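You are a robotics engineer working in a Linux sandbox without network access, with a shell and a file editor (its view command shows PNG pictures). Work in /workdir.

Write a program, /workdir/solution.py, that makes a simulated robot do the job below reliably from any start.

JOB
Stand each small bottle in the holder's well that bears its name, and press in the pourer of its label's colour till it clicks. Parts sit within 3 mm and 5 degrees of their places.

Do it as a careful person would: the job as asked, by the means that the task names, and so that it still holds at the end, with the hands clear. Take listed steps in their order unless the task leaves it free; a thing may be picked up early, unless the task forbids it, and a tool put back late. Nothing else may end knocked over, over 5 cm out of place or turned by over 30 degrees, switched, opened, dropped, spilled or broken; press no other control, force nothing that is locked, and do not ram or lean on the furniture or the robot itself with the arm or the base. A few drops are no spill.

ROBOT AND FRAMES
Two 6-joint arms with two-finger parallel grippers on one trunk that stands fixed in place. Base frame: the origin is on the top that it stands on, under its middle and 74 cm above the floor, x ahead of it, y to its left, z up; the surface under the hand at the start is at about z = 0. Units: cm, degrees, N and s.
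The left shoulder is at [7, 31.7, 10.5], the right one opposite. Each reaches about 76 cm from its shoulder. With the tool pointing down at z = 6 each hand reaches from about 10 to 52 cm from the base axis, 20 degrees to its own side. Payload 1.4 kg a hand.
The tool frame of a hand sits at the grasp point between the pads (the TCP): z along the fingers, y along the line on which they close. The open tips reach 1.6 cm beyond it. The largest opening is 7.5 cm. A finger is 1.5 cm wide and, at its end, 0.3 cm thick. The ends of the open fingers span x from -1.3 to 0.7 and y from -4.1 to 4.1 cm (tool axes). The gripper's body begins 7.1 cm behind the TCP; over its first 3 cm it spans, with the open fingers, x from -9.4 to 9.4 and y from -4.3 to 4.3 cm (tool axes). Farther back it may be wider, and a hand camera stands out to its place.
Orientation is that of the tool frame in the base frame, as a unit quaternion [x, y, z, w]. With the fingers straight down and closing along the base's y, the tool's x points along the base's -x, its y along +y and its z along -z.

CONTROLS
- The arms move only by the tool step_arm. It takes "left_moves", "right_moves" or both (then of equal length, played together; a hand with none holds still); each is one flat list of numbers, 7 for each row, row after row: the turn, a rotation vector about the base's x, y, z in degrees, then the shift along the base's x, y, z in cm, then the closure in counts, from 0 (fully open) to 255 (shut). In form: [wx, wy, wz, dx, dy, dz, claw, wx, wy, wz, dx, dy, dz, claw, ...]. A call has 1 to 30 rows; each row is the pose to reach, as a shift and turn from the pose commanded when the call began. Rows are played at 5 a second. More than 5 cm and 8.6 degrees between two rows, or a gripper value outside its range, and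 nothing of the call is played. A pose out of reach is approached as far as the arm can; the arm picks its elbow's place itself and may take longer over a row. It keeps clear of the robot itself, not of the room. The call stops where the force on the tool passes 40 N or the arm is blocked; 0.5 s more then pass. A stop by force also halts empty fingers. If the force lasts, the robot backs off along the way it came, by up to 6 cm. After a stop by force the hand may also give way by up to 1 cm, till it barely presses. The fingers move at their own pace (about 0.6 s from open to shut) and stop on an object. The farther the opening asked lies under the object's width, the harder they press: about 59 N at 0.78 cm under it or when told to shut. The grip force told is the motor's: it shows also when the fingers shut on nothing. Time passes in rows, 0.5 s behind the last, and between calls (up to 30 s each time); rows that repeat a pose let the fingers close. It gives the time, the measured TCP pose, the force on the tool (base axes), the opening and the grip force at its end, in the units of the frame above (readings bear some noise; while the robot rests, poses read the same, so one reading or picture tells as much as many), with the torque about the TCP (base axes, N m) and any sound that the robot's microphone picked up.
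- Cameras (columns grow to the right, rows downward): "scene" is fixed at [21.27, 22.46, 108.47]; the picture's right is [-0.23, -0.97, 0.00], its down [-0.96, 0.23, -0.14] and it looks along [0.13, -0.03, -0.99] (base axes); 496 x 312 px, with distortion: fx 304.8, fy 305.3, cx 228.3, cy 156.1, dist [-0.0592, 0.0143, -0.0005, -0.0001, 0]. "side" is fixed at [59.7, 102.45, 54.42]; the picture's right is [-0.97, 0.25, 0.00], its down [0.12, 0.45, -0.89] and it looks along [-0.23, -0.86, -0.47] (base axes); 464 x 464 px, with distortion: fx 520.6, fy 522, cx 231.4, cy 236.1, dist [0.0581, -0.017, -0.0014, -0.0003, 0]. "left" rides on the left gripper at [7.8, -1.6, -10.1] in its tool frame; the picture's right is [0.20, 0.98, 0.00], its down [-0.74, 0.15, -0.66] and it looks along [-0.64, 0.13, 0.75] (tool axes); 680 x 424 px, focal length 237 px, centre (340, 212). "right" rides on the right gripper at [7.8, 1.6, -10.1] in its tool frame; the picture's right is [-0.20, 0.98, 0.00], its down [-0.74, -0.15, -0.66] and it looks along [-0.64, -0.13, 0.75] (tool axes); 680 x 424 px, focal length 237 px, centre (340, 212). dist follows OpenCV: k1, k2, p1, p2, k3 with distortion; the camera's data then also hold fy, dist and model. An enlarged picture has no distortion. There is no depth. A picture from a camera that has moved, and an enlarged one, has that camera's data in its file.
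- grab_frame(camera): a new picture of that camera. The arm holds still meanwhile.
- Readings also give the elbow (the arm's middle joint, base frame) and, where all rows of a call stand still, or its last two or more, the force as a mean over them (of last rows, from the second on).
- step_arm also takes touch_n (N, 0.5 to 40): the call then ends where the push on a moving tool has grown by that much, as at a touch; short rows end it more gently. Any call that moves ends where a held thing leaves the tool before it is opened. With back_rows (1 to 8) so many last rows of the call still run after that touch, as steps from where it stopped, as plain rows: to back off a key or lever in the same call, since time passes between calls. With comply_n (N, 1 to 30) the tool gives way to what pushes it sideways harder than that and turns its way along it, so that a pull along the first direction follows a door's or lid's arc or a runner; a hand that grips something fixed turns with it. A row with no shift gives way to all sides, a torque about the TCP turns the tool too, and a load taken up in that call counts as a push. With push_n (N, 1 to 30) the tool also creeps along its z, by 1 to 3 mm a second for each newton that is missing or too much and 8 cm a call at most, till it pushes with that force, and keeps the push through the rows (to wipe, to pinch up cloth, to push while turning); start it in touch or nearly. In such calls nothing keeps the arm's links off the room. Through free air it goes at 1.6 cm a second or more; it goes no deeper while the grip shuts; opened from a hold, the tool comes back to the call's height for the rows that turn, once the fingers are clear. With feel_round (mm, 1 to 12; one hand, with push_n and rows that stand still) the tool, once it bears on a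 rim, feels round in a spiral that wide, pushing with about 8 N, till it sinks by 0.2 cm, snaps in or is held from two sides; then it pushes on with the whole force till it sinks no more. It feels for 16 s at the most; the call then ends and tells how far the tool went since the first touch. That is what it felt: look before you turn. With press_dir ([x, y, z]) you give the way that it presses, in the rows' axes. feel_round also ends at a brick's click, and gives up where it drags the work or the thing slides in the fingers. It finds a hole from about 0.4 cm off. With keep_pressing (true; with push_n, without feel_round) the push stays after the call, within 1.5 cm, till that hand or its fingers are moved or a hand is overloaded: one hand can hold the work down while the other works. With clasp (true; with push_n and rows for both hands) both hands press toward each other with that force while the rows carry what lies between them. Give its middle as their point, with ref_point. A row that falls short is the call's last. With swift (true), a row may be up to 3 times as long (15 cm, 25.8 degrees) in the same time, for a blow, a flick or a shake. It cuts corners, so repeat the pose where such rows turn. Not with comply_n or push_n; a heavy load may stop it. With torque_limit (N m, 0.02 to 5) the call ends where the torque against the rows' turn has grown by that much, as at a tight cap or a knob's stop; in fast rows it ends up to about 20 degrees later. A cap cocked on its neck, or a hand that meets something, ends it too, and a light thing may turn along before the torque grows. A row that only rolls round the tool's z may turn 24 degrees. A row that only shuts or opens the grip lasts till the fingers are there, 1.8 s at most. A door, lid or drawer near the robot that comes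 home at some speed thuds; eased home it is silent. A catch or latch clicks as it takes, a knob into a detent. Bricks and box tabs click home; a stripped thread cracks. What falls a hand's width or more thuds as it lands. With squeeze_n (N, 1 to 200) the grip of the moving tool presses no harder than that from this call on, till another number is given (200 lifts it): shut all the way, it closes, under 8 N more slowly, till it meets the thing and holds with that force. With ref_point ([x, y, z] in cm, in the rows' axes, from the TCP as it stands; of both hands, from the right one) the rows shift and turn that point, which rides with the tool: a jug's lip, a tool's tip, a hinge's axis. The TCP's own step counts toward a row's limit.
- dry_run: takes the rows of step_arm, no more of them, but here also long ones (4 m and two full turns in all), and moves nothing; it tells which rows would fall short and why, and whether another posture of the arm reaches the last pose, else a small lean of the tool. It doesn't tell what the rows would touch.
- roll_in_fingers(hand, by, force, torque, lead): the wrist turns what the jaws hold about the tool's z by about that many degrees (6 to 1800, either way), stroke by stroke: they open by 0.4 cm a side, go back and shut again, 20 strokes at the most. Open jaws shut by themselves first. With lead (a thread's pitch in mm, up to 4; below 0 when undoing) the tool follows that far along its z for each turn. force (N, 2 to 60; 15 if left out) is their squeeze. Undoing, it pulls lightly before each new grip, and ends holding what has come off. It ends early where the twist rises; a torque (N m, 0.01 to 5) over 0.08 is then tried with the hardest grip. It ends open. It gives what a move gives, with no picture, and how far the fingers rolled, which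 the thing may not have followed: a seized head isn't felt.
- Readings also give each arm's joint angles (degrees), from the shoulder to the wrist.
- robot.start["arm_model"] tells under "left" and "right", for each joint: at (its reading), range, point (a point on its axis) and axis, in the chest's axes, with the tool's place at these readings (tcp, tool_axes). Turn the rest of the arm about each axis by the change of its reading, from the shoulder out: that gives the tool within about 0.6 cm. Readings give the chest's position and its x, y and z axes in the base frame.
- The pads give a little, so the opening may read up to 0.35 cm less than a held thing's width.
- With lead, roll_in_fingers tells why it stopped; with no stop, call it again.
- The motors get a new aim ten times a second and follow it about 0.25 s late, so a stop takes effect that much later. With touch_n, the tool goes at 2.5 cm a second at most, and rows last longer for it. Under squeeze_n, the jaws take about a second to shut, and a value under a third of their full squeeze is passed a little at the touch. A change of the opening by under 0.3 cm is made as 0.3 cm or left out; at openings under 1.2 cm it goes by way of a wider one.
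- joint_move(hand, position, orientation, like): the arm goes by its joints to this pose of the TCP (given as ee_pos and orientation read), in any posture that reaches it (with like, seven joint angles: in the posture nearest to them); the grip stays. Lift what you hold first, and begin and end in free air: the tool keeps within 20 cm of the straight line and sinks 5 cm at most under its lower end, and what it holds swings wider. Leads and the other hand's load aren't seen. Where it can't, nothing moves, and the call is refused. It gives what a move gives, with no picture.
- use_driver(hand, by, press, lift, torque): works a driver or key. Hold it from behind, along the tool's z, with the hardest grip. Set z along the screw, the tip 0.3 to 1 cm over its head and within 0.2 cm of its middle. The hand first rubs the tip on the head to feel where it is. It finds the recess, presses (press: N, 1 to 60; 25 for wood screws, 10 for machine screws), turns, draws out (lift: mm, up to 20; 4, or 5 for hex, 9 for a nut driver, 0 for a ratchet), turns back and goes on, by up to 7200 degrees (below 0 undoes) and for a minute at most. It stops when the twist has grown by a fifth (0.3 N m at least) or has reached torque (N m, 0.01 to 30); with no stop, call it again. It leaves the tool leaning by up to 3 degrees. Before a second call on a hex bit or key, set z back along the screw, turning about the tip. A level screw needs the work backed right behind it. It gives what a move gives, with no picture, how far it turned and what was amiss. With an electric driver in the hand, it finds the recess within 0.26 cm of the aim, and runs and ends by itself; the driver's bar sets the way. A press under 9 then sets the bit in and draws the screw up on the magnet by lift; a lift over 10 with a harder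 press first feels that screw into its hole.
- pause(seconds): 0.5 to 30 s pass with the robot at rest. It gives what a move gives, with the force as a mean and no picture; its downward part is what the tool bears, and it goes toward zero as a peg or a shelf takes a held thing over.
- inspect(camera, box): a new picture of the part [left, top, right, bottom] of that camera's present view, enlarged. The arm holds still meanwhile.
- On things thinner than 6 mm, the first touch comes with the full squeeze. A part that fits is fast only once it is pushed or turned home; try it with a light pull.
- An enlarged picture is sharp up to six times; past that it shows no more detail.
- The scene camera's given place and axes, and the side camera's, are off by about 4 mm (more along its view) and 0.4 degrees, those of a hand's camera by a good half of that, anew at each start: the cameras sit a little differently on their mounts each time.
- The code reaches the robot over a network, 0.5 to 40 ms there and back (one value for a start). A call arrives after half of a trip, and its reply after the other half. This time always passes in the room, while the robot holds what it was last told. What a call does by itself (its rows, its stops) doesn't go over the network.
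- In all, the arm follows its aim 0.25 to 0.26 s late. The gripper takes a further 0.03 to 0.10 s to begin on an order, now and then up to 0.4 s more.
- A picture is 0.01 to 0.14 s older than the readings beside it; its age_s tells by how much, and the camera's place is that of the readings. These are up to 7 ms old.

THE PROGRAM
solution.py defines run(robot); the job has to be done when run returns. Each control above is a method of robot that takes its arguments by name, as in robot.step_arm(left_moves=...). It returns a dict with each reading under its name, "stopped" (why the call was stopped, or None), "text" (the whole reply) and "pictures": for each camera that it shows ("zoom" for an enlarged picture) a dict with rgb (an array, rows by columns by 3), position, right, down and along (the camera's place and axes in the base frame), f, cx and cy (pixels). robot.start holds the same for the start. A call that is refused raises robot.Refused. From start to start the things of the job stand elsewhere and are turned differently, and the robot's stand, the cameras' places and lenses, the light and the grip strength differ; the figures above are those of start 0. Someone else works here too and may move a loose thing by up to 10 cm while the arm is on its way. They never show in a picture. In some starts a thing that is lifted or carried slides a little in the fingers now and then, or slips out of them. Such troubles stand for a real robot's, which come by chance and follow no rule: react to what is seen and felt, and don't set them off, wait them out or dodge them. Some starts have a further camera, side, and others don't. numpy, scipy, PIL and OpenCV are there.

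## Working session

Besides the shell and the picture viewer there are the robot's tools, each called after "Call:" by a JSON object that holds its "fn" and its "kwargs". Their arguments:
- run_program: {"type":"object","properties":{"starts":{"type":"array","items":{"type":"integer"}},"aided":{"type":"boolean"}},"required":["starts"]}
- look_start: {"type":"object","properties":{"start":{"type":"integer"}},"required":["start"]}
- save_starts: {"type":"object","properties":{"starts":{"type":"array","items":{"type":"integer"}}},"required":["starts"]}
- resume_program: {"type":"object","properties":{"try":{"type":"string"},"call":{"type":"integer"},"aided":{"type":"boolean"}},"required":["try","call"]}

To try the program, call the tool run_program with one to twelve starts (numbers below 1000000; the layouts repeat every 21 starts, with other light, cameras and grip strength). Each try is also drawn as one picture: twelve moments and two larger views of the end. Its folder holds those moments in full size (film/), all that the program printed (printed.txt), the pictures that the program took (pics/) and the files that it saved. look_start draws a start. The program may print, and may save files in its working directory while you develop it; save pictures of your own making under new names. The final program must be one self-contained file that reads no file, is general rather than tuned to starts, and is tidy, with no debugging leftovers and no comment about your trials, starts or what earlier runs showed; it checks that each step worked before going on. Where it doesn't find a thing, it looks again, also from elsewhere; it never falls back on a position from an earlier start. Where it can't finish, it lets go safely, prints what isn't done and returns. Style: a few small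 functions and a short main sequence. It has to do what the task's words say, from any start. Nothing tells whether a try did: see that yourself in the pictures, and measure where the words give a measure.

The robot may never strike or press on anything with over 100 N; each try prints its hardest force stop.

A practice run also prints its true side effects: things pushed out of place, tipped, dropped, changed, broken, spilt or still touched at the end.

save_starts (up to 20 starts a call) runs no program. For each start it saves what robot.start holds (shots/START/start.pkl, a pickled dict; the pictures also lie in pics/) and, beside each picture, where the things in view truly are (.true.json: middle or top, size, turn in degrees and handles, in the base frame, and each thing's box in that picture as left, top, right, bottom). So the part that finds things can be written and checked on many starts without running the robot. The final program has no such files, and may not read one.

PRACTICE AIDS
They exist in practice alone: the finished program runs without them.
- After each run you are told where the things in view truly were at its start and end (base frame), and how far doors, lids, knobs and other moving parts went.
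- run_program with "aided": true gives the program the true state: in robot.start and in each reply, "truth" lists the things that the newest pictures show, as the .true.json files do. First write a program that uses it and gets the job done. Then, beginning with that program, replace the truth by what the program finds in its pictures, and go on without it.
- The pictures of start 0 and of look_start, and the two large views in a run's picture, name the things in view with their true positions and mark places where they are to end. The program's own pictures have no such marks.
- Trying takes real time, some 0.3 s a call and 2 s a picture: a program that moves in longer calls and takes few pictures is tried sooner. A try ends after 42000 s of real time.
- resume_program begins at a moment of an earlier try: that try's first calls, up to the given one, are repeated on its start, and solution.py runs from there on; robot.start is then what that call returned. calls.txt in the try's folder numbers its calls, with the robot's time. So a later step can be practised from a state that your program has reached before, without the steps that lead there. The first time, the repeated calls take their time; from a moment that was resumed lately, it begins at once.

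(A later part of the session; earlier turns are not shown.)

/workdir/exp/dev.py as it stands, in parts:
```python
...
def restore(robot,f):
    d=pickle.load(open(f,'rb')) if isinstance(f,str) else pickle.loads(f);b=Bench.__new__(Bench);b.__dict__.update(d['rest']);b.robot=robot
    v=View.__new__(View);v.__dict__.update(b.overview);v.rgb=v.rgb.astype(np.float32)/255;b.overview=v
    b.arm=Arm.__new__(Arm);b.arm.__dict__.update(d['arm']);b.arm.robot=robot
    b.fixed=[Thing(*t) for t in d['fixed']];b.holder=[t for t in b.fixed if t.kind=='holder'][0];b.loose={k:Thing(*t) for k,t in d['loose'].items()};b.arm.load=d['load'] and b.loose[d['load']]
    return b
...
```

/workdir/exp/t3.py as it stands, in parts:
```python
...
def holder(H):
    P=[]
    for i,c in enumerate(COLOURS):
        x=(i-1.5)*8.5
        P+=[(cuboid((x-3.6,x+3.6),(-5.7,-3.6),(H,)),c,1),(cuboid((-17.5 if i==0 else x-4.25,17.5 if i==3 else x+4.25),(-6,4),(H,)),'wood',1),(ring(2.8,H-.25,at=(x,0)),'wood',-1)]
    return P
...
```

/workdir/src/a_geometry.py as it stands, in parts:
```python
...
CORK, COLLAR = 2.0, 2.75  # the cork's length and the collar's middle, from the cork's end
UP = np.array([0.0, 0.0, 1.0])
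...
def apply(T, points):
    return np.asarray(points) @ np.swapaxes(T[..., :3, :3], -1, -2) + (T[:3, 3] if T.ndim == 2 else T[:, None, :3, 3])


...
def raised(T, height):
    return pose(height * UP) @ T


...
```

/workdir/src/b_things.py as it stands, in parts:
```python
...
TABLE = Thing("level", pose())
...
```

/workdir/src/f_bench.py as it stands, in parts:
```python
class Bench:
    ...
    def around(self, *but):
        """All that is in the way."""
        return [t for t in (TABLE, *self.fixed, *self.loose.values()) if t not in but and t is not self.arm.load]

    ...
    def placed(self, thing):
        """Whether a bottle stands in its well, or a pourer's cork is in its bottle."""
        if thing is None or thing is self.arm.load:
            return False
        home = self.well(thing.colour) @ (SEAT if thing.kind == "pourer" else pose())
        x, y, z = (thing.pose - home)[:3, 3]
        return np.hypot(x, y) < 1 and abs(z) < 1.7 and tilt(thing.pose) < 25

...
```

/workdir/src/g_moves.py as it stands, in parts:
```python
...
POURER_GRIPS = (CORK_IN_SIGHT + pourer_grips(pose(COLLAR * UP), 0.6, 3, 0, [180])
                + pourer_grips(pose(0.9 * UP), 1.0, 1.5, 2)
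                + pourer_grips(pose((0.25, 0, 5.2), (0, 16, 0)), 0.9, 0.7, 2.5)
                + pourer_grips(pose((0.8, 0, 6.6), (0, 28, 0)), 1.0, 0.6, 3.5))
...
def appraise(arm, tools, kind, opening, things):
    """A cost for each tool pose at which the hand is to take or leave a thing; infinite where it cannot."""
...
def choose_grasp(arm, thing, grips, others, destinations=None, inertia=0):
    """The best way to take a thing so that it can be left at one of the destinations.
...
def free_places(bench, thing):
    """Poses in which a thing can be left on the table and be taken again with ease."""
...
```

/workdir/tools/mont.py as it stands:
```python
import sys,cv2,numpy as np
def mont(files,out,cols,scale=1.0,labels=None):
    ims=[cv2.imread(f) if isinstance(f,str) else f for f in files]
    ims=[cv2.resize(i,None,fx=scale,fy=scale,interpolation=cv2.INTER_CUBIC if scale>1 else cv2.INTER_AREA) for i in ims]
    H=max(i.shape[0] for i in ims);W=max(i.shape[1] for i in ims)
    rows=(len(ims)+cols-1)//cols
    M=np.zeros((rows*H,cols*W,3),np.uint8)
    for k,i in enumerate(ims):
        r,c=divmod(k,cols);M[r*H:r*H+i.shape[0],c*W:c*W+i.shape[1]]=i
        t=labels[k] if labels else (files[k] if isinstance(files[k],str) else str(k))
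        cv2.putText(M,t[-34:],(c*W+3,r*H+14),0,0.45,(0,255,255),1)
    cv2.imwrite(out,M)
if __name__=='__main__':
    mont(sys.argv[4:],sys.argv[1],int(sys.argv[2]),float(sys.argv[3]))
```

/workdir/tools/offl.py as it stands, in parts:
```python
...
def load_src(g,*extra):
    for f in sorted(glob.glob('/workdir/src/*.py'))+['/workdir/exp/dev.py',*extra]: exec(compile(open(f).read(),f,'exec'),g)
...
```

```bash
cd /workdir; grep -v '^  ' runs/027_start1/log.txt | sed -n '18,110p' | cut -c1-250 | grep -v '^Trace\|^$'
```

```text
 look d009 hand [-0.02 -0.01 -0.    0.03 -0.03 -0.  ] | h 8.9 
16 t=23.9 n12 held [ 38.3  -29.41  22.08] aim-q [ 0.13  0.67 -1.09 -0.59 -0.6   0.85] F [-1.4 -1.3 -1.7] op 7.5 
 look d010 hand [ 0.17  0.01  0.18 -0.06  0.2  -0.21] | h 9.3 
 look d011 hand [-0.01 -0.   -0.    0.01 -0.02 -0.02] | h 9.3 
<< calibrate 13.8s 
18 t=29.8 n25 held [ 33.67 -24.5   24.08] aim-q [-0.31 -0.7  -0.62  0.74  0.48 -0.69] F [ 0.3 -0.1 -0.5] op 7.5 
 look d012 hand [ 0.11  0.11  0.   -0.01 -0.26  0.24] | h 7.3 
20 t=34.6 n20 held [ 27.59 -47.63  23.87] aim-q [-0.11 -0.52  0.44  0.48 -0.62  0.63] F [2.2 0.1 1.2] op 7.5 
 look d013 hand [ 0.14  0.08  0.13  0.28 -0.39  0.05] | h 4.8 
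22 t=37.9 n13 held [ 20.55 -36.42  24.06] aim-q [ 0.13 -0.18  0.46  0.73  0.53 -0.62] F [-0.2 -1.1  0.7] op 7.5 
 look d014 hand [ 0.14  0.05  0.06 -0.01 -0.36  0.01] | h 7.1 
26 t=40.6 n10 held [ 21.89 -23.7   23.88] aim-q [ 0.23  0.11 -0.89 -0.82 -0.23  0.44] F [-0.5  0.  -1.2] op 7.5 
 look d015 hand [ 0.06  0.04  0.04 -0.23 -0.03 -0.05] | h 9.2 
28 t=43.3 n10 held [ 12.57 -15.35  24.  ] aim-q [-0.04 -0.39  0.61  0.68 -0.3   0.44] F [0.7 0.6 1.3] op 7.5 
 look d016 hand [-0.09 -0.11 -0.1  -0.48 -0.23 -0.13] | h 9.4 
32 t=46.7 n13 held [ 9.69 -7.22 24.  ] aim-q [ 0.2   0.2   0.67 -0.7   0.47 -0.84] F [ 0.6 -0.2  1. ] op 7.5 
 look d017 hand [ 0.06 -0.17  0.01 -0.24 -0.16 -0.12] | h 2.8 
34 t=51.4 n20 held [ 29.95 -15.65  24.13] aim-q [-0.12  0.55 -0.97 -0.81 -0.59  0.5 ] F [-1.3 -1.1 -2.2] op 7.5 
 look d018 hand [-0.08 -0.03 -0.04 -0.06  0.03  0.1 ] | h 6.6 
== survey 33s | None block [ 31.1 -25.9  -0. ] 0 | blue bottle [26.3 12.3  6. ] 0 | orange bottle [12.   5.8  6. ] 0 | green bottle [ 51.4 -10.    6. ] 0 | red bottle [ 43.7 -48.8   6. ] 0 | blue pourer [ 42.2 -20.7   3.7] 0 | orange pourer [33.3 -0.
>> set_aside blue pourer
saved 35 set_aside
>> take blue pourer
>> reach_for blue pourer
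36 t=62.4 n5 held [ 30.03 -15.62  24.25] aim-q [-0.09  0.52 -0.76 -0.77 -0.56  0.21] F [-1.07 -0.96 -1.54] op 2.91 
37 t=66.8 n19 held [ 37.13 -22.69  10.21] aim-q [ 0.18  0.55  0.56 -0.82  0.76 -0.75] F [ 0.3 -0.2  0.8] op 2.91 
 look d019 hand [ 0.09 -0.04  0.01 -0.12  0.07 -0.12] | h 11.0  | pb [0.94 0.08] [-0.13 -0.09  0.08 -2.16  1.85 -0.  ]
40 t=69.5 n5 held [ 37.22 -22.7   10.21] aim-q [ 0.13  0.56  0.49 -0.7   0.79 -0.66] F [ 0.05 -0.52  1.13] op 2.91 
41 t=71.4 n7 held [ 39.71 -21.3    8.3 ] aim-q [ 0.16  0.72 -1.07 -1.17 -0.32 -0.48] F [-1.8 -0.6 -0.1] op 2.91 
 look d020 hand [-0.05  0.02 -0.01  0.09  0.06  0.2 ] | h 10.0  | pb [0.91 0.04] [ 0.43  0.12 -0.07  0.75 -1.95  0.  ]
44 t=73.6 n7 held [ 40.06 -21.15   8.22] aim-q [ 0.15  0.37 -0.62 -1.59 -0.22 -0.48] F [-0.4 -1.4 -0.8] op 2.91 
45 t=76.2 n10 held [ 42.07 -20.64   6.92] aim-q [ 0.18  0.62 -0.62 -0.85 -0.21  0.58] F [-1.9  0.4  0.4] op 2.91 
<< reach_for 16.1s (0.7, 2.5)
46 t=77.9 n5 held [ 42.5  -20.5    7.47] aim-q [ 0.15  0.7  -0.3   0.09 -0.22  0.48] F [-1.34 -0.56  0.27] op 0.48 
47 t=80.2 n9 held [ 42.51 -20.7    4.7 ] aim-q [ 0.19 -0.97 -1.14  0.89 -0.1   0.38] F [ 0.2 -0.5 -1.4] op 0.48 
<< take 19.1s 
>> bring
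!! bring the blue pourer cannot be brought to its place as it is held
!! set_aside the blue pourer cannot be brought to its place as it is held
>> back_out
saved 47 back_out
48 t=82.0 n6 held [ 42.48 -20.74   7.01] aim-q [ 0.2  -0.77 -1.57  1.25 -0.09  0.37] F [ 0.3 -0.8 -1.7] op 0.48 
>> set_aside blue pourer
saved 48 set_aside
>> bring
!! bring the blue pourer cannot be brought to its place as it is held
!! set_aside the blue pourer cannot be brought to its place as it is held
>> set_aside blue pourer
saved 48 set_aside
>> bring
!! bring the blue pourer cannot be brought to its place as it is held
!! set_aside the blue pourer cannot be brought to its place as it is held
>> lower
49 t=85.3 n8 held [ 42.38 -20.71   6.77] aim-q [ 0.11  0.69 -1.1   0.56 -0.08  0.37] F [-1.9 -0.2 -1.1] op 0.48 
50 t=87.5 n8 held [ 42.57 -20.72   6.33] aim-q [ 0.1   0.67 -0.94 -1.44 -0.09  0.46] F [-1.1 -0.5 -1.2] op 0.48 
51 t=89.4 n7 held [ 42.82 -20.65   6.01] aim-q [ 0.04  0.63 -0.95 -0.65 -0.01  0.36] F [-1.7 -1.  -0.3] op 0.48 
52 t=91.8 n9 held [ 42.56 -20.75   5.45] aim-q [ 0.07 -0.89  0.85 -1.37  0.    0.36] F [ 1.4  0.2 -0.1] op 0.48 
53 t=93.9 n8 held [ 42.52 -20.68   5.02] aim-q [ 0.06  0.87  0.47 -0.85 -0.   -0.35] F [-0.2 -0.2  0.2] op 0.48 
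54 t=95.8 n7 held [ 42.45 -20.73   4.7 ] aim-q [ 0.07  0.88  0.39 -0.83 -0.    0.67] F [ 0.4 -0.3  0.8] op 0.48 
55 t=97.8 n7 held [ 42.57 -20.7    4.24] aim-q [ 0.1   0.59  0.41 -1.23 -0.03  0.68] F [-1.1 -0.7  0.7] op 0.48 
56 t=99.7 n7 held [ 42.6  -20.69   3.88] aim-q [ 0.06  0.7   0.34 -0.9  -0.    0.57] F [ 0.  -0.9  0.6] op 0.48 
57 t=101.7 n7 held [ 42.62 -20.69   3.57] aim-q [ 0.02  0.82  0.35 -0.69 -0.02  0.37] F [-0.5  0.  -0.1] op 0.48 
58 t=103.6 n7 held [ 42.53 -20.8    3.03] aim-q [ 0.09  0.75  0.29 -0.66  0.01  0.27] F [-0.4  0.6  1. ] op 0.48 
59 t=106.2 n10 held [ 42.5  -20.67   2.66] aim-q [-0.02 -0.88  0.83 -1.38  0.1  -0.46] F [ 1.8  0.3 -1.1] op 0.48 
60 t=108.3 n8 held [ 42.42 -20.75   2.18] aim-q [-0.02  0.76  0.44 -0.88  0.11  0.55] F [-0.9  0.1  0.8] op 0.48 
61 t=110.2 n7 held [ 42.53 -20.69   1.91] aim-q [-0.07  0.78  0.44 -1.35  0.08  0.46] F [-0.9 -0.4 -0.1] op 0.48 
62 t=112.2 n7 held [ 42.65 -20.71   1.5 ] aim-q [ 0.05  0.52  0.32 -0.57 -0.01  0.45] F [-0.9 -0.5  0.1] op 0.48 
63 t=114.1 n7 held [ 42.53 -20.67   1.08] aim-q [-0.11  0.82  0.32 -0.58  0.11  0.45] F [-0.6  0.1  0.8] op 0.48 
64 t=116.0 n7 held [ 42.44 -20.76   0.65] aim-q [-0.    0.67  0.29 -0.54  0.01  0.66] F [-1.  -0.7  0.9] op 0.48 
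65 t=118.2 n8 held [ 42.94 -20.67   0.62] aim-q [ 0.02  0.67  1.11 -0.93  0.02  0.46] F [-0.3  0.5  2.1] op 0.48 
66 t=120.3 n8 held [ 42.93 -20.61   0.56] aim-q [-0.03  1.58  0.88  2.16  0.1  -0.59] F [-1.  -0.7  3.3] op 0.48 
<< lower 31.1s 6.446368270880173
67 t=121.7 n4 held [ 43.06 -20.36   7.1 ] aim-q [-0.02 -0.03 -0.14  0.04  0.04 -0.11] F [-0.29 -0.5  -0.36] op 0.48 
68 t=123.4 n5 held [ 43.06 -20.36   7.11] aim-q [-0.02 -0.01 -0.14  0.03  0.04 -0.11] F [-0.45 -0.17 -0.42] op 3.98 
69 t=125.1 n6 held [ 40.64 -20.97   8.78] aim-q [ 0.14 -0.82  0.94  0.87 -0.3  -0.39] F [ 2.3 -0.7 -0.1] op 3.98 
70 t=126.7 n5 held [ 38.21 -21.58  10.49] aim-q [ 0.22 -0.6   0.65  1.11 -0.44 -0.5 ] F [ 1.8 -0.4  0.9] op 3.98 
<< back_out 37.6s 
<run_path>.Setback: the blue pourer cannot be brought to its place as it is held
During handling of the above exception, another exception occurred:
ValueError: tuple.index(x): x not in tuple
== end 110s 70 calls
```

```bash
cd /workdir; grep -n '== survey' runs/027_start{0,16}/log.txt | cut -c1-600;  grep -v '^  ' runs/027_start0/log.txt | sed -n '/== survey/,/back_out/p' | cut -c1-250
```

```text
runs/027_start0/log.txt:37:== survey 32s | None block [23.8 32.  -0. ] 0 | blue bottle [64.6 38.   6. ] 0 | orange bottle [23.  46.7  6. ] 0 | green bottle [15.  -3.1  6. ] 0 | red bottle [35.8 12.3  6. ] 0 | blue pourer [46.2 19.   1.5] 90 | orange pourer [56.2 44.1  1.5] 90 | green pourer [54.2 40.8  1.5] 90 | red pourer [44.9 26.7  1.5] 90
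runs/027_start0/log.txt:126:    t=time.time();_survey(b,*a);log(f'== survey {time.time()-t:.0f}s',*[f'| {x} {x.middle().round(1)} {tilt(x.pose):.0f}' for x in b.loose.values()])
runs/027_start16/log.txt:37:== survey 33s | None block [ 30.3 -25.9   0. ] 0 | blue bottle [32.8  4.7  6. ] 0 | orange bottle [  9.9 -10.    6. ] 0 | green bottle [ 51.8 -12.1   6. ] 0 | red bottle [ 48.4 -35.8   6. ] 0 | blue pourer [46.1 -4.5  1.4] 89 | orange pourer [18.   9.4  1.5] 90 | green pourer [ 32.6 -27.1   3.7] 0 | red pourer [ 39.7 -15.9   2.7] 68
== survey 32s | None block [23.8 32.  -0. ] 0 | blue bottle [64.6 38.   6. ] 0 | orange bottle [23.  46.7  6. ] 0 | green bottle [15.  -3.1  6. ] 0 | red bottle [35.8 12.3  6. ] 0 | blue pourer [46.2 19.   1.5] 90 | orange pourer [56.2 44.1  1.5] 90 
>> set_aside blue pourer
saved 35 set_aside
>> take blue pourer
>> reach_for blue pourer
36 t=62.4 n5 held [34.03 27.77 24.27] aim-q [-0.33 -0.5  -0.23  0.41 -0.51  0.65] F [0.75 0.47 0.32] op 1.92 
37 t=65.5 n12 held [46.72 21.22  8.18] aim-q [ 0.2   1.01 -0.78  0.38 -0.71 -0.53] F [-2.5 -0.1  0. ] op 1.92 
 look d019 hand [ 0.18 -0.04  0.05 -0.23  0.    0.24] | h 7.9  | pb [0.87 0.8 ] [-0.03  0.01  0.03 -0.28  0.23  1.5 ] | pr [0.49 0.06] 
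40 t=68.0 n5 held [46.9  21.19  8.24] aim-q [ 0.18  1.   -0.75  0.34 -0.71 -0.53] F [-2.65  0.19 -0.87] op 1.92 
41 t=70.2 n8 held [47.68 21.15  5.3 ] aim-q [ 0.15  0.59  1.07 -0.99 -0.52  0.85] F [ 1.2 -0.8  0.4] op 1.92 
42 t=72.1 n7 held [47.62 21.09  5.08] aim-q [ 0.21  0.54  1.11 -0.8  -0.5   0.76] F [ 0.8 -0.9  0.5] op 1.92 
43 t=74.2 n8 held [47.34 21.18  4.93] aim-q [ 0.16  0.56  0.99 -0.79 -0.52 -0.37] F [ 1.1 -1.   1.7] op 1.92 
 look d020 hand [-0.1   0.03  0.04  0.01  0.01  0.02] | h 6.5  | pb [0.85 0.67] [-0.01  0.02  0.03 -0.24  0.16  0.22] | pr [0.42 0.06] 
46 t=76.3 n7 held [47.25 21.22  4.23] aim-q [ 0.16  1.26  0.39 -0.4  -0.53 -0.38] F [-0.4 -0.2  1. ] op 1.92 
47 t=78.5 n8 held [47.24 21.17  3.81] aim-q [ 0.19  0.65  0.4  -0.45 -0.51  0.59] F [ 0.  -0.7  1.8] op 1.92 
48 t=80.4 n7 held [47.26 21.2   3.88] aim-q [ 0.15 -0.97  0.4  -0.45 -0.52  0.59] F [-0.3  0.8  0.5] op 1.92 
49 t=82.3 n7 held [47.26 21.21  3.9 ] aim-q [ 0.13 -1.1   0.4  -0.46 -0.49  0.59] F [-0.1 -0.4 -0.5] op 1.92 
50 t=84.4 n8 held [47.26 21.19  3.41] aim-q [ 0.17 -1.15  1.37 -1.18 -0.52  0.5 ] F [ 2.5 -0.3  1.5] op 1.92 
51 t=86.5 n8 held [47.25 21.22  3.04] aim-q [ 0.1   1.05  0.67 -0.49 -0.5   0.78] F [ 0.3 -0.5  0. ] op 1.92 
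52 t=88.6 n8 held [47.26 21.16  3.13] aim-q [ 0.14 -1.28  0.72 -0.62 -0.43  0.45] F [ 1.  -0.3  0.4] op 1.92 
53 t=90.8 n8 held [47.63 21.18  3.54] aim-q [ 0.1  -1.19 -0.73 -0.48 -0.41 -0.53] F [ 0.6  0.5 -0.9] op 1.92 
54 t=92.9 n8 held [47.39 21.25  2.53] aim-q [ 0.07  1.36 -0.8  -0.34 -0.42 -0.32] F [-1.4  0.6  0. ] op 1.92 
55 t=94.8 n7 held [47.55 21.17  2.14] aim-q [ 0.08  0.64 -0.29 -0.26 -0.63 -0.57] F [-3.6  0.3 -1.2] op 1.92 
56 t=96.9 n8 held [47.23 21.19  2.28] aim-q [ 0.1  -1.28 -0.19  0.35 -0.62 -0.47] F [-0.4 -0.4 -1.2] op 1.92 
57 t=99.0 n8 held [47.24 21.17  2.32] aim-q [ 0.06 -1.23 -0.2   0.17 -0.54  0.65] F [ 0.4 -0.4 -1. ] op 1.92 
<< reach_for 28.0s (0.7, 3.0)
58 t=100.7 n5 held [47.23 21.15  2.31] aim-q [ 0.08 -1.24 -0.21  0.17 -0.53  0.65] F [ 1.45 -0.31 -0.18] op 0.8 
59 t=102.9 n8 held [44.52 16.89  5.26] aim-q [ 0.05 -2.01 -0.29  0.3  -0.54  0.66] F [-1.5  0.3 -1.1] op 0.8 
<< take 31.1s 
>> bring
60 t=108.7 n27 held [30.66 58.99  4.51] aim-q [0. 0. 0. 0. 0. 0.] F [0.4 0.7 0.3] op 0.0 {'stopped': 'stopped in row 26 (left hand): the held thing left the tool; the commanded pose is now the measured one', 'heard': 'thud', 'stopped in row 26 (left 
!! bring the arm was stopped: stopped in row 26 (left hand): the held thing left the tool; the commanded pose is now the measured one
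!! set_aside the arm was stopped: stopped in row 26 (left hand): the held thing left the tool; the commanded pose is now the measured one
>> back_out
```

View /workdir/runs/027_start16/film.png

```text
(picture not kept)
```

```bash
cd /workdir; cat > exp/e1.py <<'E'
from tools.sub import *
sub('f','''        if thing is None or thing is self.arm.load:''','''        if thing is None or thing is self.arm.load or thing.kind == "block":''')
E
python3 - < exp/e1.py; cat > exp/t20.py <<'E'
from tools.offl import *
load_src(globals())
b=restore(None,'runs/027_start1/state47.pkl');arm=b.arm;t=arm.load
print(t.pose, arm.opening)
pl=free_places(b,t);print(len(pl),np.unique(np.round([apply(T,COLLAR*UP) for T in pl]),axis=0))
for r in (0,.4,1,2):
  c=appraise(arm,raised(pl,r)@inv(t.pose),'pourer',arm.opening+2,b.around(TABLE));print(r,c.min(),np.isfinite(c).sum())
b=restore(None,'runs/027_start1/state35.pkl');arm=b.arm;t=b.loose['pourer','blue']
pl=free_places(b,t);print(len(pl),np.unique(np.round([apply(T,COLLAR*UP) for T in pl]),axis=0))
g=choose_grasp(arm,t,POURER_GRIPS,b.around(t,TABLE),pl);print(g, inv(g.tool)@t.pose)
c=appraise(arm,pl@inv(inv(g.tool)@t.pose),'pourer',2.7,b.around(t,TABLE));print(c.min(),np.isfinite(c).sum())
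for G in POURER_GRIPS[::3]:
  g=choose_grasp(arm,t,[G],b.around(t,TABLE),pl);g0=choose_grasp(arm,t,[G],b.around(t,TABLE));print(G.width,G.cost,g0.cost,g.cost)
E
python3 - < exp/t20.py
```

```text
[[-0.57 -0.03 -0.82  5.33]
 [-0.08  1.    0.02 -0.08]
 [ 0.82  0.08 -0.57  3.66]
 [ 0.    0.    0.    1.  ]] 0.48
432 [[ 10. -17.   1.]
 [ 10. -13.   1.]
 [ 10.  -9.   1.]
 [ 12. -19.   1.]
 [ 12. -15.   1.]
 [ 12.  -6.   1.]
 [ 14. -21.   1.]
 [ 14. -13.   1.]
 [ 17. -23.   1.]
 [ 17. -15.   1.]
 [ 19. -30.   1.]
 [ 21. -32.   1.]
 [ 23. -34.   1.]
 [ 25. -36.   1.]]
0 inf 0
0.4 inf 0
1 2.8021920779340617 2
2 1.0688245556063771 5
432 [[ 10. -17.   1.]
 [ 12. -15.   1.]
 [ 14. -21.   1.]
 [ 14. -13.   1.]
 [ 17. -23.   1.]
 [ 17. -15.   1.]
 [ 19. -30.   1.]
 [ 21. -32.   1.]
 [ 23. -34.   1.]
 [ 25. -36.   1.]]
Grasp(cost=np.float64(4.1238523807994225), grip=Grip(part=array([[ 0.96,  0.  ,  0.28,  0.25],
       [ 0.  ,  1.  ,  0.  ,  0.  ],
       [-0.28,  0.  ,  0.96,  5.2 ],
       [ 0.  ,  0.  ,  0.  ,  1.  ]]), held=array([[-0.34,  0.  , -0.94,  0.  ],
       [ 0.  ,  1.  ,  0.  ,  0.  ],
       [ 0.94,  0.  , -0.34,  0.9 ],
       [ 0.  ,  0.  ,  0.  ,  1.  ]]), width=0.7, cost=2.5), tool=array([[ -0.56,  -0.32,   0.76,  41.72],
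       [ -0.15,   0.95,   0.28, -20.89],
       [ -0.81,   0.04,  -0.58,   6.72],
       [  0.  ,   0.  ,   0.  ,   1.  ]]), opening=2.9000000000000004) [[-0.58 -0.06 -0.81  4.36]
 [-0.15  0.99  0.04 -0.19]
 [ 0.8   0.15 -0.58  3.74]
 [ 0.    0.    0.    1.  ]]
0.2363516983867594 4
3 0.0 inf inf
3 0.5 inf inf
3 0.5 inf inf
3 1.25 inf inf
3 2.0 7.2005520086115276 inf
3 1.25 inf inf
3 1.75 inf inf
3 2.5 inf inf
3 0.75 inf inf
3 0.25 inf inf
3 1.0 inf inf
1.5 2.0 inf inf
1.5 2.5 inf inf
1.5 2.5 inf inf
1.5 3.25 inf inf
1.5 3.0 inf inf
1.5 2.25 inf inf
1.5 2.75 inf inf
1.5 3.5 inf inf
0.7 3.25 3.7747088457970444 inf
0.7 2.75 inf inf
0.7 3.5 inf inf
0.7 2.5 inf inf
0.7 3.0 5.876284393885751 inf
0.7 3.0 inf inf
0.7 3.75 inf inf
0.6 4.5 inf inf
0.6 3.75 4.213754750786548 inf
0.6 4.25 inf inf
0.6 5.0 inf inf
0.6 4.25 inf inf
0.6 3.75 inf inf
0.6 4.5 inf inf
```

```bash
cd /workdir; cat > exp/t21.py <<'E'
from tools.offl import *
load_src(globals())
import glob
f=sorted(glob.glob('runs/027_start16/state*.pkl'),key=lambda s:int(s.split('state')[-1][:-4]))[0]
b=restore(None,f);arm=b.arm;t=b.loose['pourer','red']
print(inv(b.holder.pose)@t.pose)
pl=free_places(b,t)
for G in POURER_GRIPS:
  g0=choose_grasp(arm,t,[G],b.around(t,TABLE))
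  if g0.grip: g=choose_grasp(arm,t,[G],b.around(t,TABLE),pl);print(G.width,G.cost,g0.cost,g.cost)
E
python3 - < exp/t21.py; ls runs/027_start16/pics | head -30
```

```text
[[-0.12 -0.37 -0.92  6.69]
 [ 0.99 -0.04 -0.11  0.49]
 [-0.   -0.93  0.38  1.64]
 [ 0.    0.    0.    1.  ]]
3 1.0 13.873146974502086 13.88327316204928
3 1.0 12.22721411455716 inf
3 0.75 10.691014438820142 inf
3 0.5 11.467490342952624 inf
3 0.25 11.443716327788263 13.541301084370545
0.7 3.25 14.627743294536858 14.660054332590164
0.7 3.5 14.708412453935908 inf
0.7 3.0 14.67677754130044 inf
0.6 3.5 10.244310629398496 10.289579991115511
0.6 4.0 12.535199744950956 13.248588447075166
0.6 3.75 11.475884268060788 12.105350384297783
0.6 3.75 11.473490995405056 11.512775410996854
0.6 4.0 12.691968795679768 12.72438777188319
0.6 4.25 13.801690561764744 13.831398379234399
0.6 4.5 14.785553945990682 14.821996922667807
0.6 3.5 10.419821920896805 11.052274748462436
0.6 4.0 12.956973814715951 14.179621920841258
0.6 3.75 11.763290323509818 12.651225526463977
0.6 3.75 11.545780849913658 11.999076710423296
0.6 4.0 12.65351090863971 13.000045377313134
000_left.json
000_left.png
000_right.json
000_right.png
000_scene.json
000_scene.png
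000_side.json
000_side.png
004_scene.json
004_scene.png
005_zoom.json
005_zoom.png
006_zoom.json
006_zoom.png
008_right.json
008_right.png
011_right.json
011_right.png
013_right.json
013_right.png
016_right.json
016_right.png
018_right.json
018_right.png
021_right.json
021_right.png
024_right.json
024_right.png
026_right.json
026_right.png
```

```bash
cd /workdir; grep -v '^  ' runs/027_start16/log.txt | sed -n '/== survey/,$p' | cut -c1-250 | head -150
```

```text
== survey 33s | None block [ 30.3 -25.9   0. ] 0 | blue bottle [32.8  4.7  6. ] 0 | orange bottle [  9.9 -10.    6. ] 0 | green bottle [ 51.8 -12.1   6. ] 0 | red bottle [ 48.4 -35.8   6. ] 0 | blue pourer [46.1 -4.5  1.4] 89 | orange pourer [18.   9
>> set_aside blue pourer
saved 35 set_aside
>> take blue pourer
>> reach_for blue pourer
36 t=60.9 n5 held [ 27.95 -12.46  24.13] aim-q [-0.27  0.41 -0.67 -0.55 -0.44  0.67] F [-0.95 -0.52 -1.4 ] op 5.21 
37 t=64.1 n13 held [45.39 -5.31  8.4 ] aim-q [ 0.17  1.3  -1.33  0.9  -0.21 -0.85] F [-3.7 -2.7 -1.7] op 5.21 
 look d019 hand [ 0.03 -0.07 -0.01  0.02 -0.15 -0.13] | h 2.2  | pb [0.9  0.42] [-0.12  0.02 -0.01 -0.05 -0.01  0.9 ]
40 t=65.9 n5 held [45.4  -5.39  8.36] aim-q [ 0.18  1.25 -1.33  0.86 -0.21 -0.75] F [-3.71 -2.46 -1.42] op 5.21 
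41 t=67.8 n7 held [45.81 -4.92  4.66] aim-q [ 0.19  1.52  0.09 -0.12  0.85  0.78] F [0.1 0.8 1.1] op 5.21 
 look d020 hand [ 0.05 -0.11  0.13 -0.07  0.01 -0.07] | h 0.3  | pb [0.9  0.36] [ 0.03  0.09  0.    0.11 -0.02  0.02]
44 t=69.9 n7 held [45.78 -4.88  4.26] aim-q [ 0.23  1.04  0.03 -0.06  0.48  0.46] F [-1.8 -2.1  0.1] op 5.21 
45 t=72.2 n9 held [45.64 -4.65  1.81] aim-q [ 0.18  0.98 -0.15 -0.89  0.39 -0.77] F [-2.4 -0.6  0.6] op 5.21 
46 t=74.3 n8 held [46.14 -4.33  1.97] aim-q [ 0.12  0.95 -1.11 -0.09  0.37  0.86] F [-1.4 -1.  -0.4] op 5.21 
47 t=76.3 n7 held [46.13 -4.46  2.15] aim-q [ 0.19  0.98 -0.77  0.78  0.3   0.48] F [-1.7 -2.4  0. ] op 5.21 
<< reach_for 14.4s (3, 0.25)
48 t=78.0 n5 held [46.   -4.54  2.16] aim-q [ 0.19  0.91 -0.61  0.27  0.3   0.48] F [-3.35 -2.37 -0.07] op 2.83 
49 t=80.3 n9 held [46.91 -1.85  5.61] aim-q [ 0.2   1.62 -1.76  1.18  0.3   0.38] F [-4.7 -2.8 -1.3] op 2.83 
<< take 17.7s 
>> bring
51 t=88.5 n35 held [ 20.78 -34.8    4.45] aim-q [-0.34  0.43  0.93 -0.06  0.65 -0.89] F [0.7 0.5 0.6] op 2.83 
<< bring 7.1s 
 look d021 hand [ 0.  0. -0. -0.  0. -0.] | h 0.0  | pb [0.85 0.33] [ 0.1  -0.01 -0.07 -0.25 -0.95 -0.72]
54 t=90.1 n5 held [ 20.98 -34.83   2.38] aim-q [-0.42  0.6   0.58 -0.54  0.64 -0.4 ] F [-0.4  0.7 -0.2] op 2.83 
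>> lower
55 t=92.1 n7 held [ 21.12 -34.86   2.06] aim-q [-0.39  0.67  0.48 -0.43  0.57 -0.4 ] F [ 0.2  0.4 -0.2] op 2.83 
56 t=94.0 n7 held [ 21.14 -34.86   1.58] aim-q [-0.39  0.18  0.45 -0.31  0.56 -0.41] F [-0.4 -0.1  0.9] op 2.83 
57 t=96.1 n8 held [ 21.23 -34.93   1.48] aim-q [-0.12 -0.23  0.99 -0.81  0.45 -0.4 ] F [1.7 0.6 4.9] op 2.83 
58 t=98.2 n8 held [ 21.23 -34.95   1.42] aim-q [-0.14  1.77  1.53 -1.43  0.53 -0.4 ] F [-1.  -0.6 12.9] op 2.83 
59 t=100.2 n7 held [ 21.22 -34.94   1.37] aim-q [-0.04  1.69  2.79 -3.22  0.43 -0.4 ] F [-0.6 -1.4 18.7] op 2.83 
<< lower 8.8s 1.1258912483412993
>> let_go
60 t=101.5 n4 held [ 21.24 -34.95   1.46] aim-q [ 0.06  0.23 -0.24 -0.25  0.   -0.15] F [-1.55  1.24  2.84] op 2.83 
61 t=103.2 n5 held [ 22.04 -32.25   2.2 ] aim-q [-0.15  0.23 -0.24 -0.24 -0.   -0.04] F [-0.98  0.15  0.29] op 5.04 
62 t=105.3 n8 held [ 23.16 -31.67   8.26] aim-q [ 0.38 -0.45 -1.05  0.68  0.6  -0.54] F [-0.5  0.2 -1.7] op 5.04 
 look d022 hand [ 0.  0.  0.  0. -0.  0.] | h 0.0  | pb [0. 0.] [0. 0. 0. 0. 0. 0.]
 look d023 hand [ 0.04 -0.01 -0.17 -0.07 -0.02  0.  ] | h 0.0  | pb [0.94 0.42] [-2.88  0.81 -0.    0.1  -0.04 -0.72]
<< let_go 6.2s 
<< set_aside 43.1s 
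>> set_aside red pourer
saved 66 set_aside
>> take red pourer
>> reach_for red pourer
67 t=111.1 n5 held [ 23.24 -31.69   8.13] aim-q [ 0.36 -0.43 -0.95  0.66  0.59 -0.54] F [-0.39 -0.48 -1.12] op 2.83 
69 t=119.9 n38 held [ 37.26 -13.08  11.26] aim-q [0.55 0.62 1.09 0.27 0.27 0.51] F [ 0.3 -1.7  0.3] op 2.83 
 look d024 hand [ 0.13 -0.26  0.17 -0.7  -0.83 -0.47] | h 14.3  | pr [0.9  0.57] [ 0.13 -0.15 -0.2  -5.45 -4.67 -3.26]
!! reach_for there is no way to reach the red pourer
!! take there is no way to reach the red pourer
!! set_aside there is no way to reach the red pourer
>> stand blue bottle
saved 71 stand
>> take blue bottle
>> reach_for blue bottle
72 t=123.2 n5 held [ 37.33 -13.31  11.44] aim-q [ 0.46  0.34  1.1  -0.04  0.27  0.31] F [-0.56 -0.74  0.48] op 7.49 
73 t=126.5 n13 held [31.97  3.57 14.83] aim-q [ 0.52  0.85 -0.77  0.67  0.31 -1.15] F [-1.6 -3.3 -2. ] op 7.49 
 look d025 hand [ 0.1  -0.29 -0.23 -0.67 -0.23 -0.08] | h 5.2  | bb [0.49 0.32 0.53] [ 0.02 -0.07  0.01  0.38  0.08  0.  ]
76 t=128.3 n5 held [32.22  3.57 14.52] aim-q [ 0.52  0.81 -0.7   0.6   0.3  -0.95] F [-1.87 -2.77 -1.92] op 7.49 
77 t=130.6 n9 held [32.4   4.17  9.32] aim-q [ 0.31  1.08  0.82 -0.79  0.41  0.22] F [-0.3 -0.2  1. ] op 7.49 
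 look d026 hand [-0.1   0.03  0.08 -0.08  0.01 -0.26] | h 3.6  | bb [0.49 0.37 0.59] [-0.07  0.08 -0.   -0.09 -0.08  0.  ]
80 t=132.7 n7 held [32.32  4.23  9.05] aim-q [ 0.26  1.4   0.11 -0.18  0.39  0.61] F [0.2 0.4 0.1] op 7.49 
81 t=134.8 n8 held [32.66  4.7   6.63] aim-q [ 0.19  1.53 -0.31  0.09  0.4   0.8 ] F [-0.2 -1.8  0. ] op 7.49 
<< reach_for 10.3s (5.4, 0.3)
82 t=136.6 n5 held [32.64  4.71  6.48] aim-q [ 0.14  1.37 -0.39  0.19  0.39  0.61] F [ 0.11 -0.17  3.05] op 5.3 
83 t=138.9 n9 held [32.87  4.85  4.  ] aim-q [ 0.31  0.46 -1.55  0.55  0.31  0.3 ] F [-2.7 -3.  -4.9] op 5.3 
<< take 13.5s 
>> bring
84 t=141.1 n8 held [27.67 -4.23  4.64] aim-q [-0.13 -1.84 -0.12 -0.04 -0.38 -0.83] F [ 0.3  2.4 -1.3] op 5.3 
<< bring 1.9s 
>> line_up ('blue', 'orange', 'green', 'red') holder
 look d027 hand [-0.24 -0.11 -0.19 -0.62 -0.33  0.17] | h 14.1  | bb [0.49 0.43 0.44] [-0.02 -0.08 -0.08  0.33 -0.54 -0.61]
87 t=143.5 n8 held [27.51 -4.17  3.77] aim-q [-0.2   0.5  -0.25 -0.14 -0.42  0.54] F [-0.3 -0.3 -1.7] op 5.3 
88 t=145.7 n8 held [27.58 -4.22  3.95] aim-q [-0.16 -1.81 -0.18 -0.25 -0.4   0.35] F [ 1.3  2.  -2.4] op 5.3 
89 t=147.6 n7 held [27.64 -4.2   4.05] aim-q [-0.11 -1.58 -0.24 -0.19 -0.38 -1.05] F [ 0.6  1.7 -3.2] op 5.3 
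90 t=149.5 n7 held [27.58 -4.16  4.05] aim-q [-0.09 -1.58 -0.25 -0.2  -0.42 -0.95] F [ 1.1  1.5 -2.6] op 5.3 
 look d028 hand [ 0.04  0.01 -0.02 -0.06 -0.08 -0.02] | h 14.0  | bb [0.49 0.41 0.62] [ 0.02  0.04  0.11 -0.68  0.63 -0.17]
<< line_up 8.7s 
>> lower
93 t=151.9 n8 held [27.5  -4.14  3.52] aim-q [-0.16  0.53 -0.37 -0.09 -0.4  -0.65] F [-0.7  0.6 -1.5] op 5.3 
94 t=153.8 n7 held [27.48 -4.28  2.93] aim-q [-0.16  0.16 -0.38 -0.38 -0.4   0.59] F [-1.3 -0.6 -1.4] op 5.3 
95 t=155.7 n7 held [27.5  -4.29  2.92] aim-q [-0.13  0.14 -0.38 -0.44 -0.39  0.58] F [-0.2 -0.4 -2.2] op 5.3 
96 t=158.1 n9 held [27.55 -4.21  2.36] aim-q [-0.09 -1.86  0.11 -0.26 -0.42 -0.96] F [ 0.8  2.9 -1.9] op 5.3 
97 t=160.2 n8 held [27.51 -4.2   1.91] aim-q [-0.13  0.65 -0.06 -0.27 -0.39 -0.67] F [-0.9  0.2 -1.7] op 5.3 
98 t=162.1 n7 held [27.52 -4.22  1.57] aim-q [-0.13  0.66 -0.13 -0.37 -0.39  0.64] F [ 0.1 -0.7 -2.5] op 5.3 
99 t=164.0 n7 held [27.59 -4.15  1.17] aim-q [-0.15  0.7  -0.24 -0.1  -0.4   0.34] F [-1.2 -0.3 -0.4] op 5.3 
100 t=166.0 n7 held [27.55 -4.19  0.99] aim-q [-0.15  0.99 -0.22 -0.44 -0.4   0.34] F [-1.4  0.2  1. ] op 5.3 
<< lower 13.1s 3.0068909636826007
>> let_go
101 t=167.1 n3 held [27.53 -4.16  1.02] aim-q [ 0.06  0.23 -0.2   0.2  -0.1  -0.15] F [-0.2   0.37  0.82] op 5.3 
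102 t=168.8 n5 held [27.62 -3.99  7.53] aim-q [ 0.05  0.24 -0.2   0.19 -0.1  -0.15] F [0.15 0.3  0.3 ] op 7.49 
103 t=171.3 n10 held [26.69 -4.91 15.35] aim-q [ 0.46 -0.97 -1.2   0.58 -0.12 -0.84] F [ 0.3  0.6 -1.2] op 7.49 
 look d029 hand [ 0.1  -0.05 -0.    0.08 -0.   -0.45] | h 14.2  | bb [0.42 0.26 0.48] [ 0.02 -0.07  0.01  0.05  0.02  0.  ]
<< let_go 4.2s 
<< stand 41.4s 
>> set_aside red pourer
saved 105 set_aside
>> take red pourer
>> reach_for red pourer
!! reach_for there is no way to reach the red pourer
!! take there is no way to reach the red pourer
!! set_aside there is no way to reach the red pourer
>> stand orange bottle
saved 105 stand
>> take orange bottle
>> reach_for orange bottle
106 t=176.5 n5 held [26.76 -4.94 15.42] aim-q [ 0.41 -0.94 -1.08  0.48 -0.15 -0.83] F [ 0.3  -0.11 -0.97] op 7.49 
107 t=179.2 n10 held [  9.25 -11.97  14.6 ] aim-q [ 0.3  -0.13  0.5  -0.06  0.57 -0.62] F [0.8 1.3 1.3] op 7.49 
 look d030 hand [ 0.16 -0.43 -0.42 -1.06 -0.73  0.01] | h 10.7  | bo [0.65 0.21 0.91] [ 0.03 -0.06  0.   -0.31  0.47  0.  ]
110 t=181.0 n5 held [  9.43 -12.24  14.38] aim-q [ 0.31 -0.09  0.46 -0.06  0.57 -0.62] F [0.71 1.12 1.08] op 7.49 
111 t=183.1 n8 held [  9.85 -10.8    8.99] aim-q [-0.24  0.7   0.69 -0.66  0.71  0.47] F [-1.5  0.   0. ] op 7.49 
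112 t=185.0 n7 held [  9.83 -10.81   8.86] aim-q [ 0.   -0.61  0.42 -0.67  0.44 -0.99] F [-0.5  1.1  1.1] op 7.49 
113 t=187.0 n7 held [  9.79 -10.61   9.  ] aim-q [-0.01 -0.71  0.43 -0.7   0.33 -0.8 ] F [0.2 0.9 0.4] op 7.49 
 look d031 hand [-0.06 -0.08 -0.04 -0.1  -0.05  0.19] | h 7.2  | bo [0.65 0.39 0.88] [-0.02  0.02  0.    0.04 -0.13  0.  ]
116 t=189.7 n10 held [  9.88 -10.21   6.46] aim-q [-0.17  0.77  0.45 -0.51  0.36  0.59] F [0.2 0.9 1.1] op 7.49 
<< reach_for 11.1s (5.4, 0.3)
117 t=191.4 n5 held [  9.87 -10.17   6.46] aim-q [-0.2   0.77  0.45 -0.42  0.34  0.6 ] F [-0.97 -0.03  3.79] op 5.33 
118 t=193.7 n9 held [10.   -9.97  3.96] aim-q [ 0.16 -1.   -1.68  0.57  0.19  0.11] F [-0.4  0.  -4.4] op 5.33 
<< take 14.5s 
>> bring
119 t=199.1 n21 held [ 33.66 -10.05   5.21] aim-q [-0.24  0.19 -1.21  0.1  -0.4  -0.92] F [-2.4 -1.7 -4.5] op 5.33 
<< bring 5.2s 
>> line_up ('blue', 'orange', 'green', 'red') holder
 look d032 hand [-0.03  0.18  0.01  0.   -0.37  0.14] | h 10.9  | bo [0.61 0.46 0.83] [ 0.   -0.05  0.01  0.32  0.06  0.4 ]
122 t=201.0 n6 held [33.81 -9.91  4.29] aim-q [-0.37  0.3   0.35 -0.75 -0.36  0.53] F [ 0.  -0.7 -2.1] op 5.33 
123 t=202.9 n7 held [ 33.63 -10.24   3.92] aim-q [-0.18  0.46 -0.08  0.57 -0.36  0.62] F [-0.7  0.  -1.4] op 5.33 
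124 t=205.1 n8 held [ 33.46 -10.32   3.8 ] aim-q [-0.11  0.3  -0.16  0.25 -0.38 -1.12] F [-0.4 -0.3 -2.2] op 5.33 
125 t=207.2 n8 held [ 33.79 -10.03   3.89] aim-q [-0.11 -1.65 -0.07 -0.46 -0.28 -0.55] F [ 2.3  1.1 -1.1] op 5.33 
126 t=209.5 n9 held [ 33.56 -10.06   3.9 ] aim-q [-0.06 -1.69 -0.11 -0.42  0.62  0.55] F [ 1.2  0.5 -2.9] op 5.3 
 look d033 hand [ 0.03 -0.09 -0.06 -0.16 -0.16 -0.21] | h 10.9  | bo [0.65 0.46 0.94] [-0.03  0.01  0.02 -0.12 -0.12  0.12]
<< line_up 12.0s 
>> lower
129 t=211.8 n8 held [ 33.56 -10.1    3.53] aim-q [-0.05  0.42 -0.18 -0.33  0.42 -0.98] F [-0.9  0.3 -0.7] op 5.3 
130 t=213.8 n7 held [ 33.54 -10.12   3.19] aim-q [-0.06  0.47 -0.2  -0.33 -0.43 -1.18] F [-1.7  0.1 -1.4] op 5.3 
131 t=215.9 n8 held [ 33.64 -10.16   2.66] aim-q [-0.03  0.29 -0.28 -0.37 -0.41  0.47] F [-0.4 -0.5 -1.6] op 5.3 
132 t=217.8 n7 held [ 33.63 -10.11   2.3 ] aim-q [-0.08  0.3  -0.31 -0.19 -0.34 -0.78] F [-0.9 -0.7 -1.9] op 5.3 
133 t=219.9 n7 held [ 33.61 -10.13   2.03] aim-q [-0.07  0.46 -0.29 -0.14 -0.34 -0.82] F [ 0.   0.6 -1.2] op 5.3 
134 t=222.2 n9 held [ 33.58 -10.19   1.49] aim-q [-0.02 -1.95  0.34 -0.57 -0.36  0.5 ] F [ 2.   2.9 -1.5] op 5.3 
135 t=224.4 n8 held [ 33.52 -10.21   0.91] aim-q [-0.05  0.29 -0.06 -0.24 -0.32 -0.87] F [-0.9 -0.2  0. ] op 5.3 
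<< lower 13.0s 3.091328389746902
>> let_go
136 t=225.5 n3 held [ 33.5  -10.19   0.92] aim-q [ 0.03  0.11 -0.08  0.01 -0.12 -0.18] F [-1.07 -0.17 -0.39] op 5.3 
137 t=227.2 n5 held [ 33.47 -10.11   7.41] aim-q [ 0.02  0.12 -0.07  0.02 -0.13 -0.18] F [-0.67 -0.24 -0.22] op 7.49 
138 t=229.7 n10 held [32.04 -9.92 15.2 ] aim-q [ 0.47 -1.05 -0.98  0.55 -0.46 -0.74] F [ 0.1 -1.7 -1.9] op 7.49 
 look d034 hand [ 0.01 -0.08 -0.03  0.18  0.01 -0.21] | h 12.0  | bb [0.09 0.12 0.27]  | bo [0.54 0.32 0.75] [-0.08 -0.08  0.01  0.02 -0.08 -0.  ] | pr [0.72 0.  ] 
<< let_go 4.8s 
<< stand 49.6s 
>> set_aside red pourer
saved 140 set_aside
>> take red pourer
>> reach_for red pourer
!! reach_for there is no way to reach the red pourer
```

```bash
cd /workdir; ls runs/027_start16/*.jpg | head -8; python3 tools/mont.py v/m.png 2 1 runs/027_start16/d024_look_0.jpg runs/027_start16/pics/07[01]_*.png; python3 -c "
import json,glob
for f in glob.glob('shots/16/pics/*scene.true.json'):
  for t in json.load(open(f))['things']: print(t)"
```

```text
runs/027_start16/d019_look_0.jpg
runs/027_start16/d020_look_0.jpg
runs/027_start16/d021_look_0.jpg
runs/027_start16/d022_look_0.jpg
runs/027_start16/d023_look_0.jpg
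runs/027_start16/d024_look_0.jpg
runs/027_start16/d025_look_0.jpg
runs/027_start16/d026_look_0.jpg
{'name': 'spiced rum bottle', 'centre': [32.5, 4.7, 5.9], 'size': [5.4, 5.4, 11.8], 'yaw': 33.0, 'tilt': 0, 'foot_top_z': [0.0, 11.8], 'box': [180, 92, 201, 121]}
{'name': 'peach syrup bottle', 'centre': [9.7, -10.0, 5.9], 'size': [5.4, 5.4, 11.8], 'yaw': -39.0, 'tilt': 0, 'foot_top_z': [0.0, 11.8], 'box': [167, 192, 190, 215]}
{'name': 'basil syrup bottle', 'centre': [51.6, -12.0, 5.9], 'size': [5.4, 5.4, 11.8], 'yaw': 25.0, 'tilt': 0, 'foot_top_z': [0.0, 11.8], 'box': [268, 76, 290, 106]}
{'name': 'cacao syrup bottle', 'centre': [48.2, -35.7, 5.9], 'size': [5.4, 5.4, 11.8], 'yaw': -74.0, 'tilt': 0, 'foot_top_z': [0.0, 11.8], 'box': [337, 139, 354, 164]}
{'name': 'blue pourer', 'centre': [45.5, -5.6, 1.5], 'size': [3.1, 3.0, 8.0], 'yaw': -20.0, 'tilt': 90, 'foot_top_z': [-0.3, 3.2], 'box': [238, 86, 259, 108]}
{'name': 'orange pourer', 'centre': [18.9, 10.0, 1.5], 'size': [3.1, 3.0, 8.0], 'yaw': 113.0, 'tilt': 90, 'foot_top_z': [-0.3, 3.2], 'box': [140, 122, 151, 150]}
{'name': 'green pourer', 'centre': [32.4, -27.0, 4.8], 'size': [3.1, 3.0, 8.0], 'yaw': -147.0, 'tilt': 0, 'foot_top_z': [0.8, 8.8]}
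{'name': 'red pourer', 'centre': [38.6, -15.1, 3.0], 'size': [3.1, 3.0, 8.0], 'yaw': 47.0, 'tilt': 70, 'foot_top_z': [0.0, 6.1], 'box': [246, 128, 273, 139]}
{'name': 'pourer block', 'centre': [30.1, -25.8, 1.4], 'size': [20.0, 5.0, 2.8], 'yaw': -27.0, 'tilt': 0, 'foot_top_z': [0.0, 2.8], 'box': [235, 168, 284, 206]}
{'name': 'leaflet', 'centre': [53.8, 11.1, 13.3], 'size': [42.0, 19.3, 26.5], 'yaw': -42.0, 'tilt': 0, 'foot_top_z': [0.0, 26.5], 'box': [128, -18, 299, 87]}[ WARN:0@0.014] global loadsave.cpp:275 findDecoder imread_('runs/027_start16/pics/07[01]_*.png'): can't open/read file: check file path/integrity
Traceback (most recent call last):
  File "/workdir/tools/mont.py", line 14, in <module>
    mont(sys.argv[4:],sys.argv[1],int(sys.argv[2]),float(sys.argv[3]))
    ~~~~^^^^^^^^^^^^^^^^^^^^^^^^^^^^^^^^^^^^^^^^^^^^^^^^^^^^^^^^^^^^^^
  File "/workdir/tools/mont.py", line 4, in mont
    ims=[cv2.resize(i,None,fx=scale,fy=scale,interpolation=cv2.INTER_CUBIC if scale>1 else cv2.INTER_AREA) for i in ims]
         ~~~~~~~~~~^^^^^^^^^^^^^^^^^^^^^^^^^^^^^^^^^^^^^^^^^^^^^^^^^^^^^^^^^^^^^^^^^^^^^^^^^^^^^^^^^^^^^^^
cv2.error: OpenCV(4.12.0) /io/opencv/modules/imgproc/src/resize.cpp:4208: error: (-215:Assertion failed) !ssize.empty() in function 'resize'
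```

View /workdir/v/m.png

```text
The path /workdir/v/m.png does not exist. Please provide a valid path.
```

```bash
cd /workdir; ls runs/027_start16/pics/*.png | sed -n '24,36p'; python3 tools/mont.py v/m.png 2 1 runs/027_start16/d024_look_0.jpg runs/027_start16/d034_look_0.jpg
```

```text
runs/027_start16/pics/043_right.png
runs/027_start16/pics/047_right.png
runs/027_start16/pics/048_zoom.png
runs/027_start16/pics/052_right.png
runs/027_start16/pics/053_zoom.png
runs/027_start16/pics/065_right.png
runs/027_start16/pics/066_zoom.png
runs/027_start16/pics/079_right.png
runs/027_start16/pics/080_zoom.png
runs/027_start16/pics/081_right.png
runs/027_start16/pics/082_zoom.png
runs/027_start16/pics/088_right.png
runs/027_start16/pics/089_zoom.png
```

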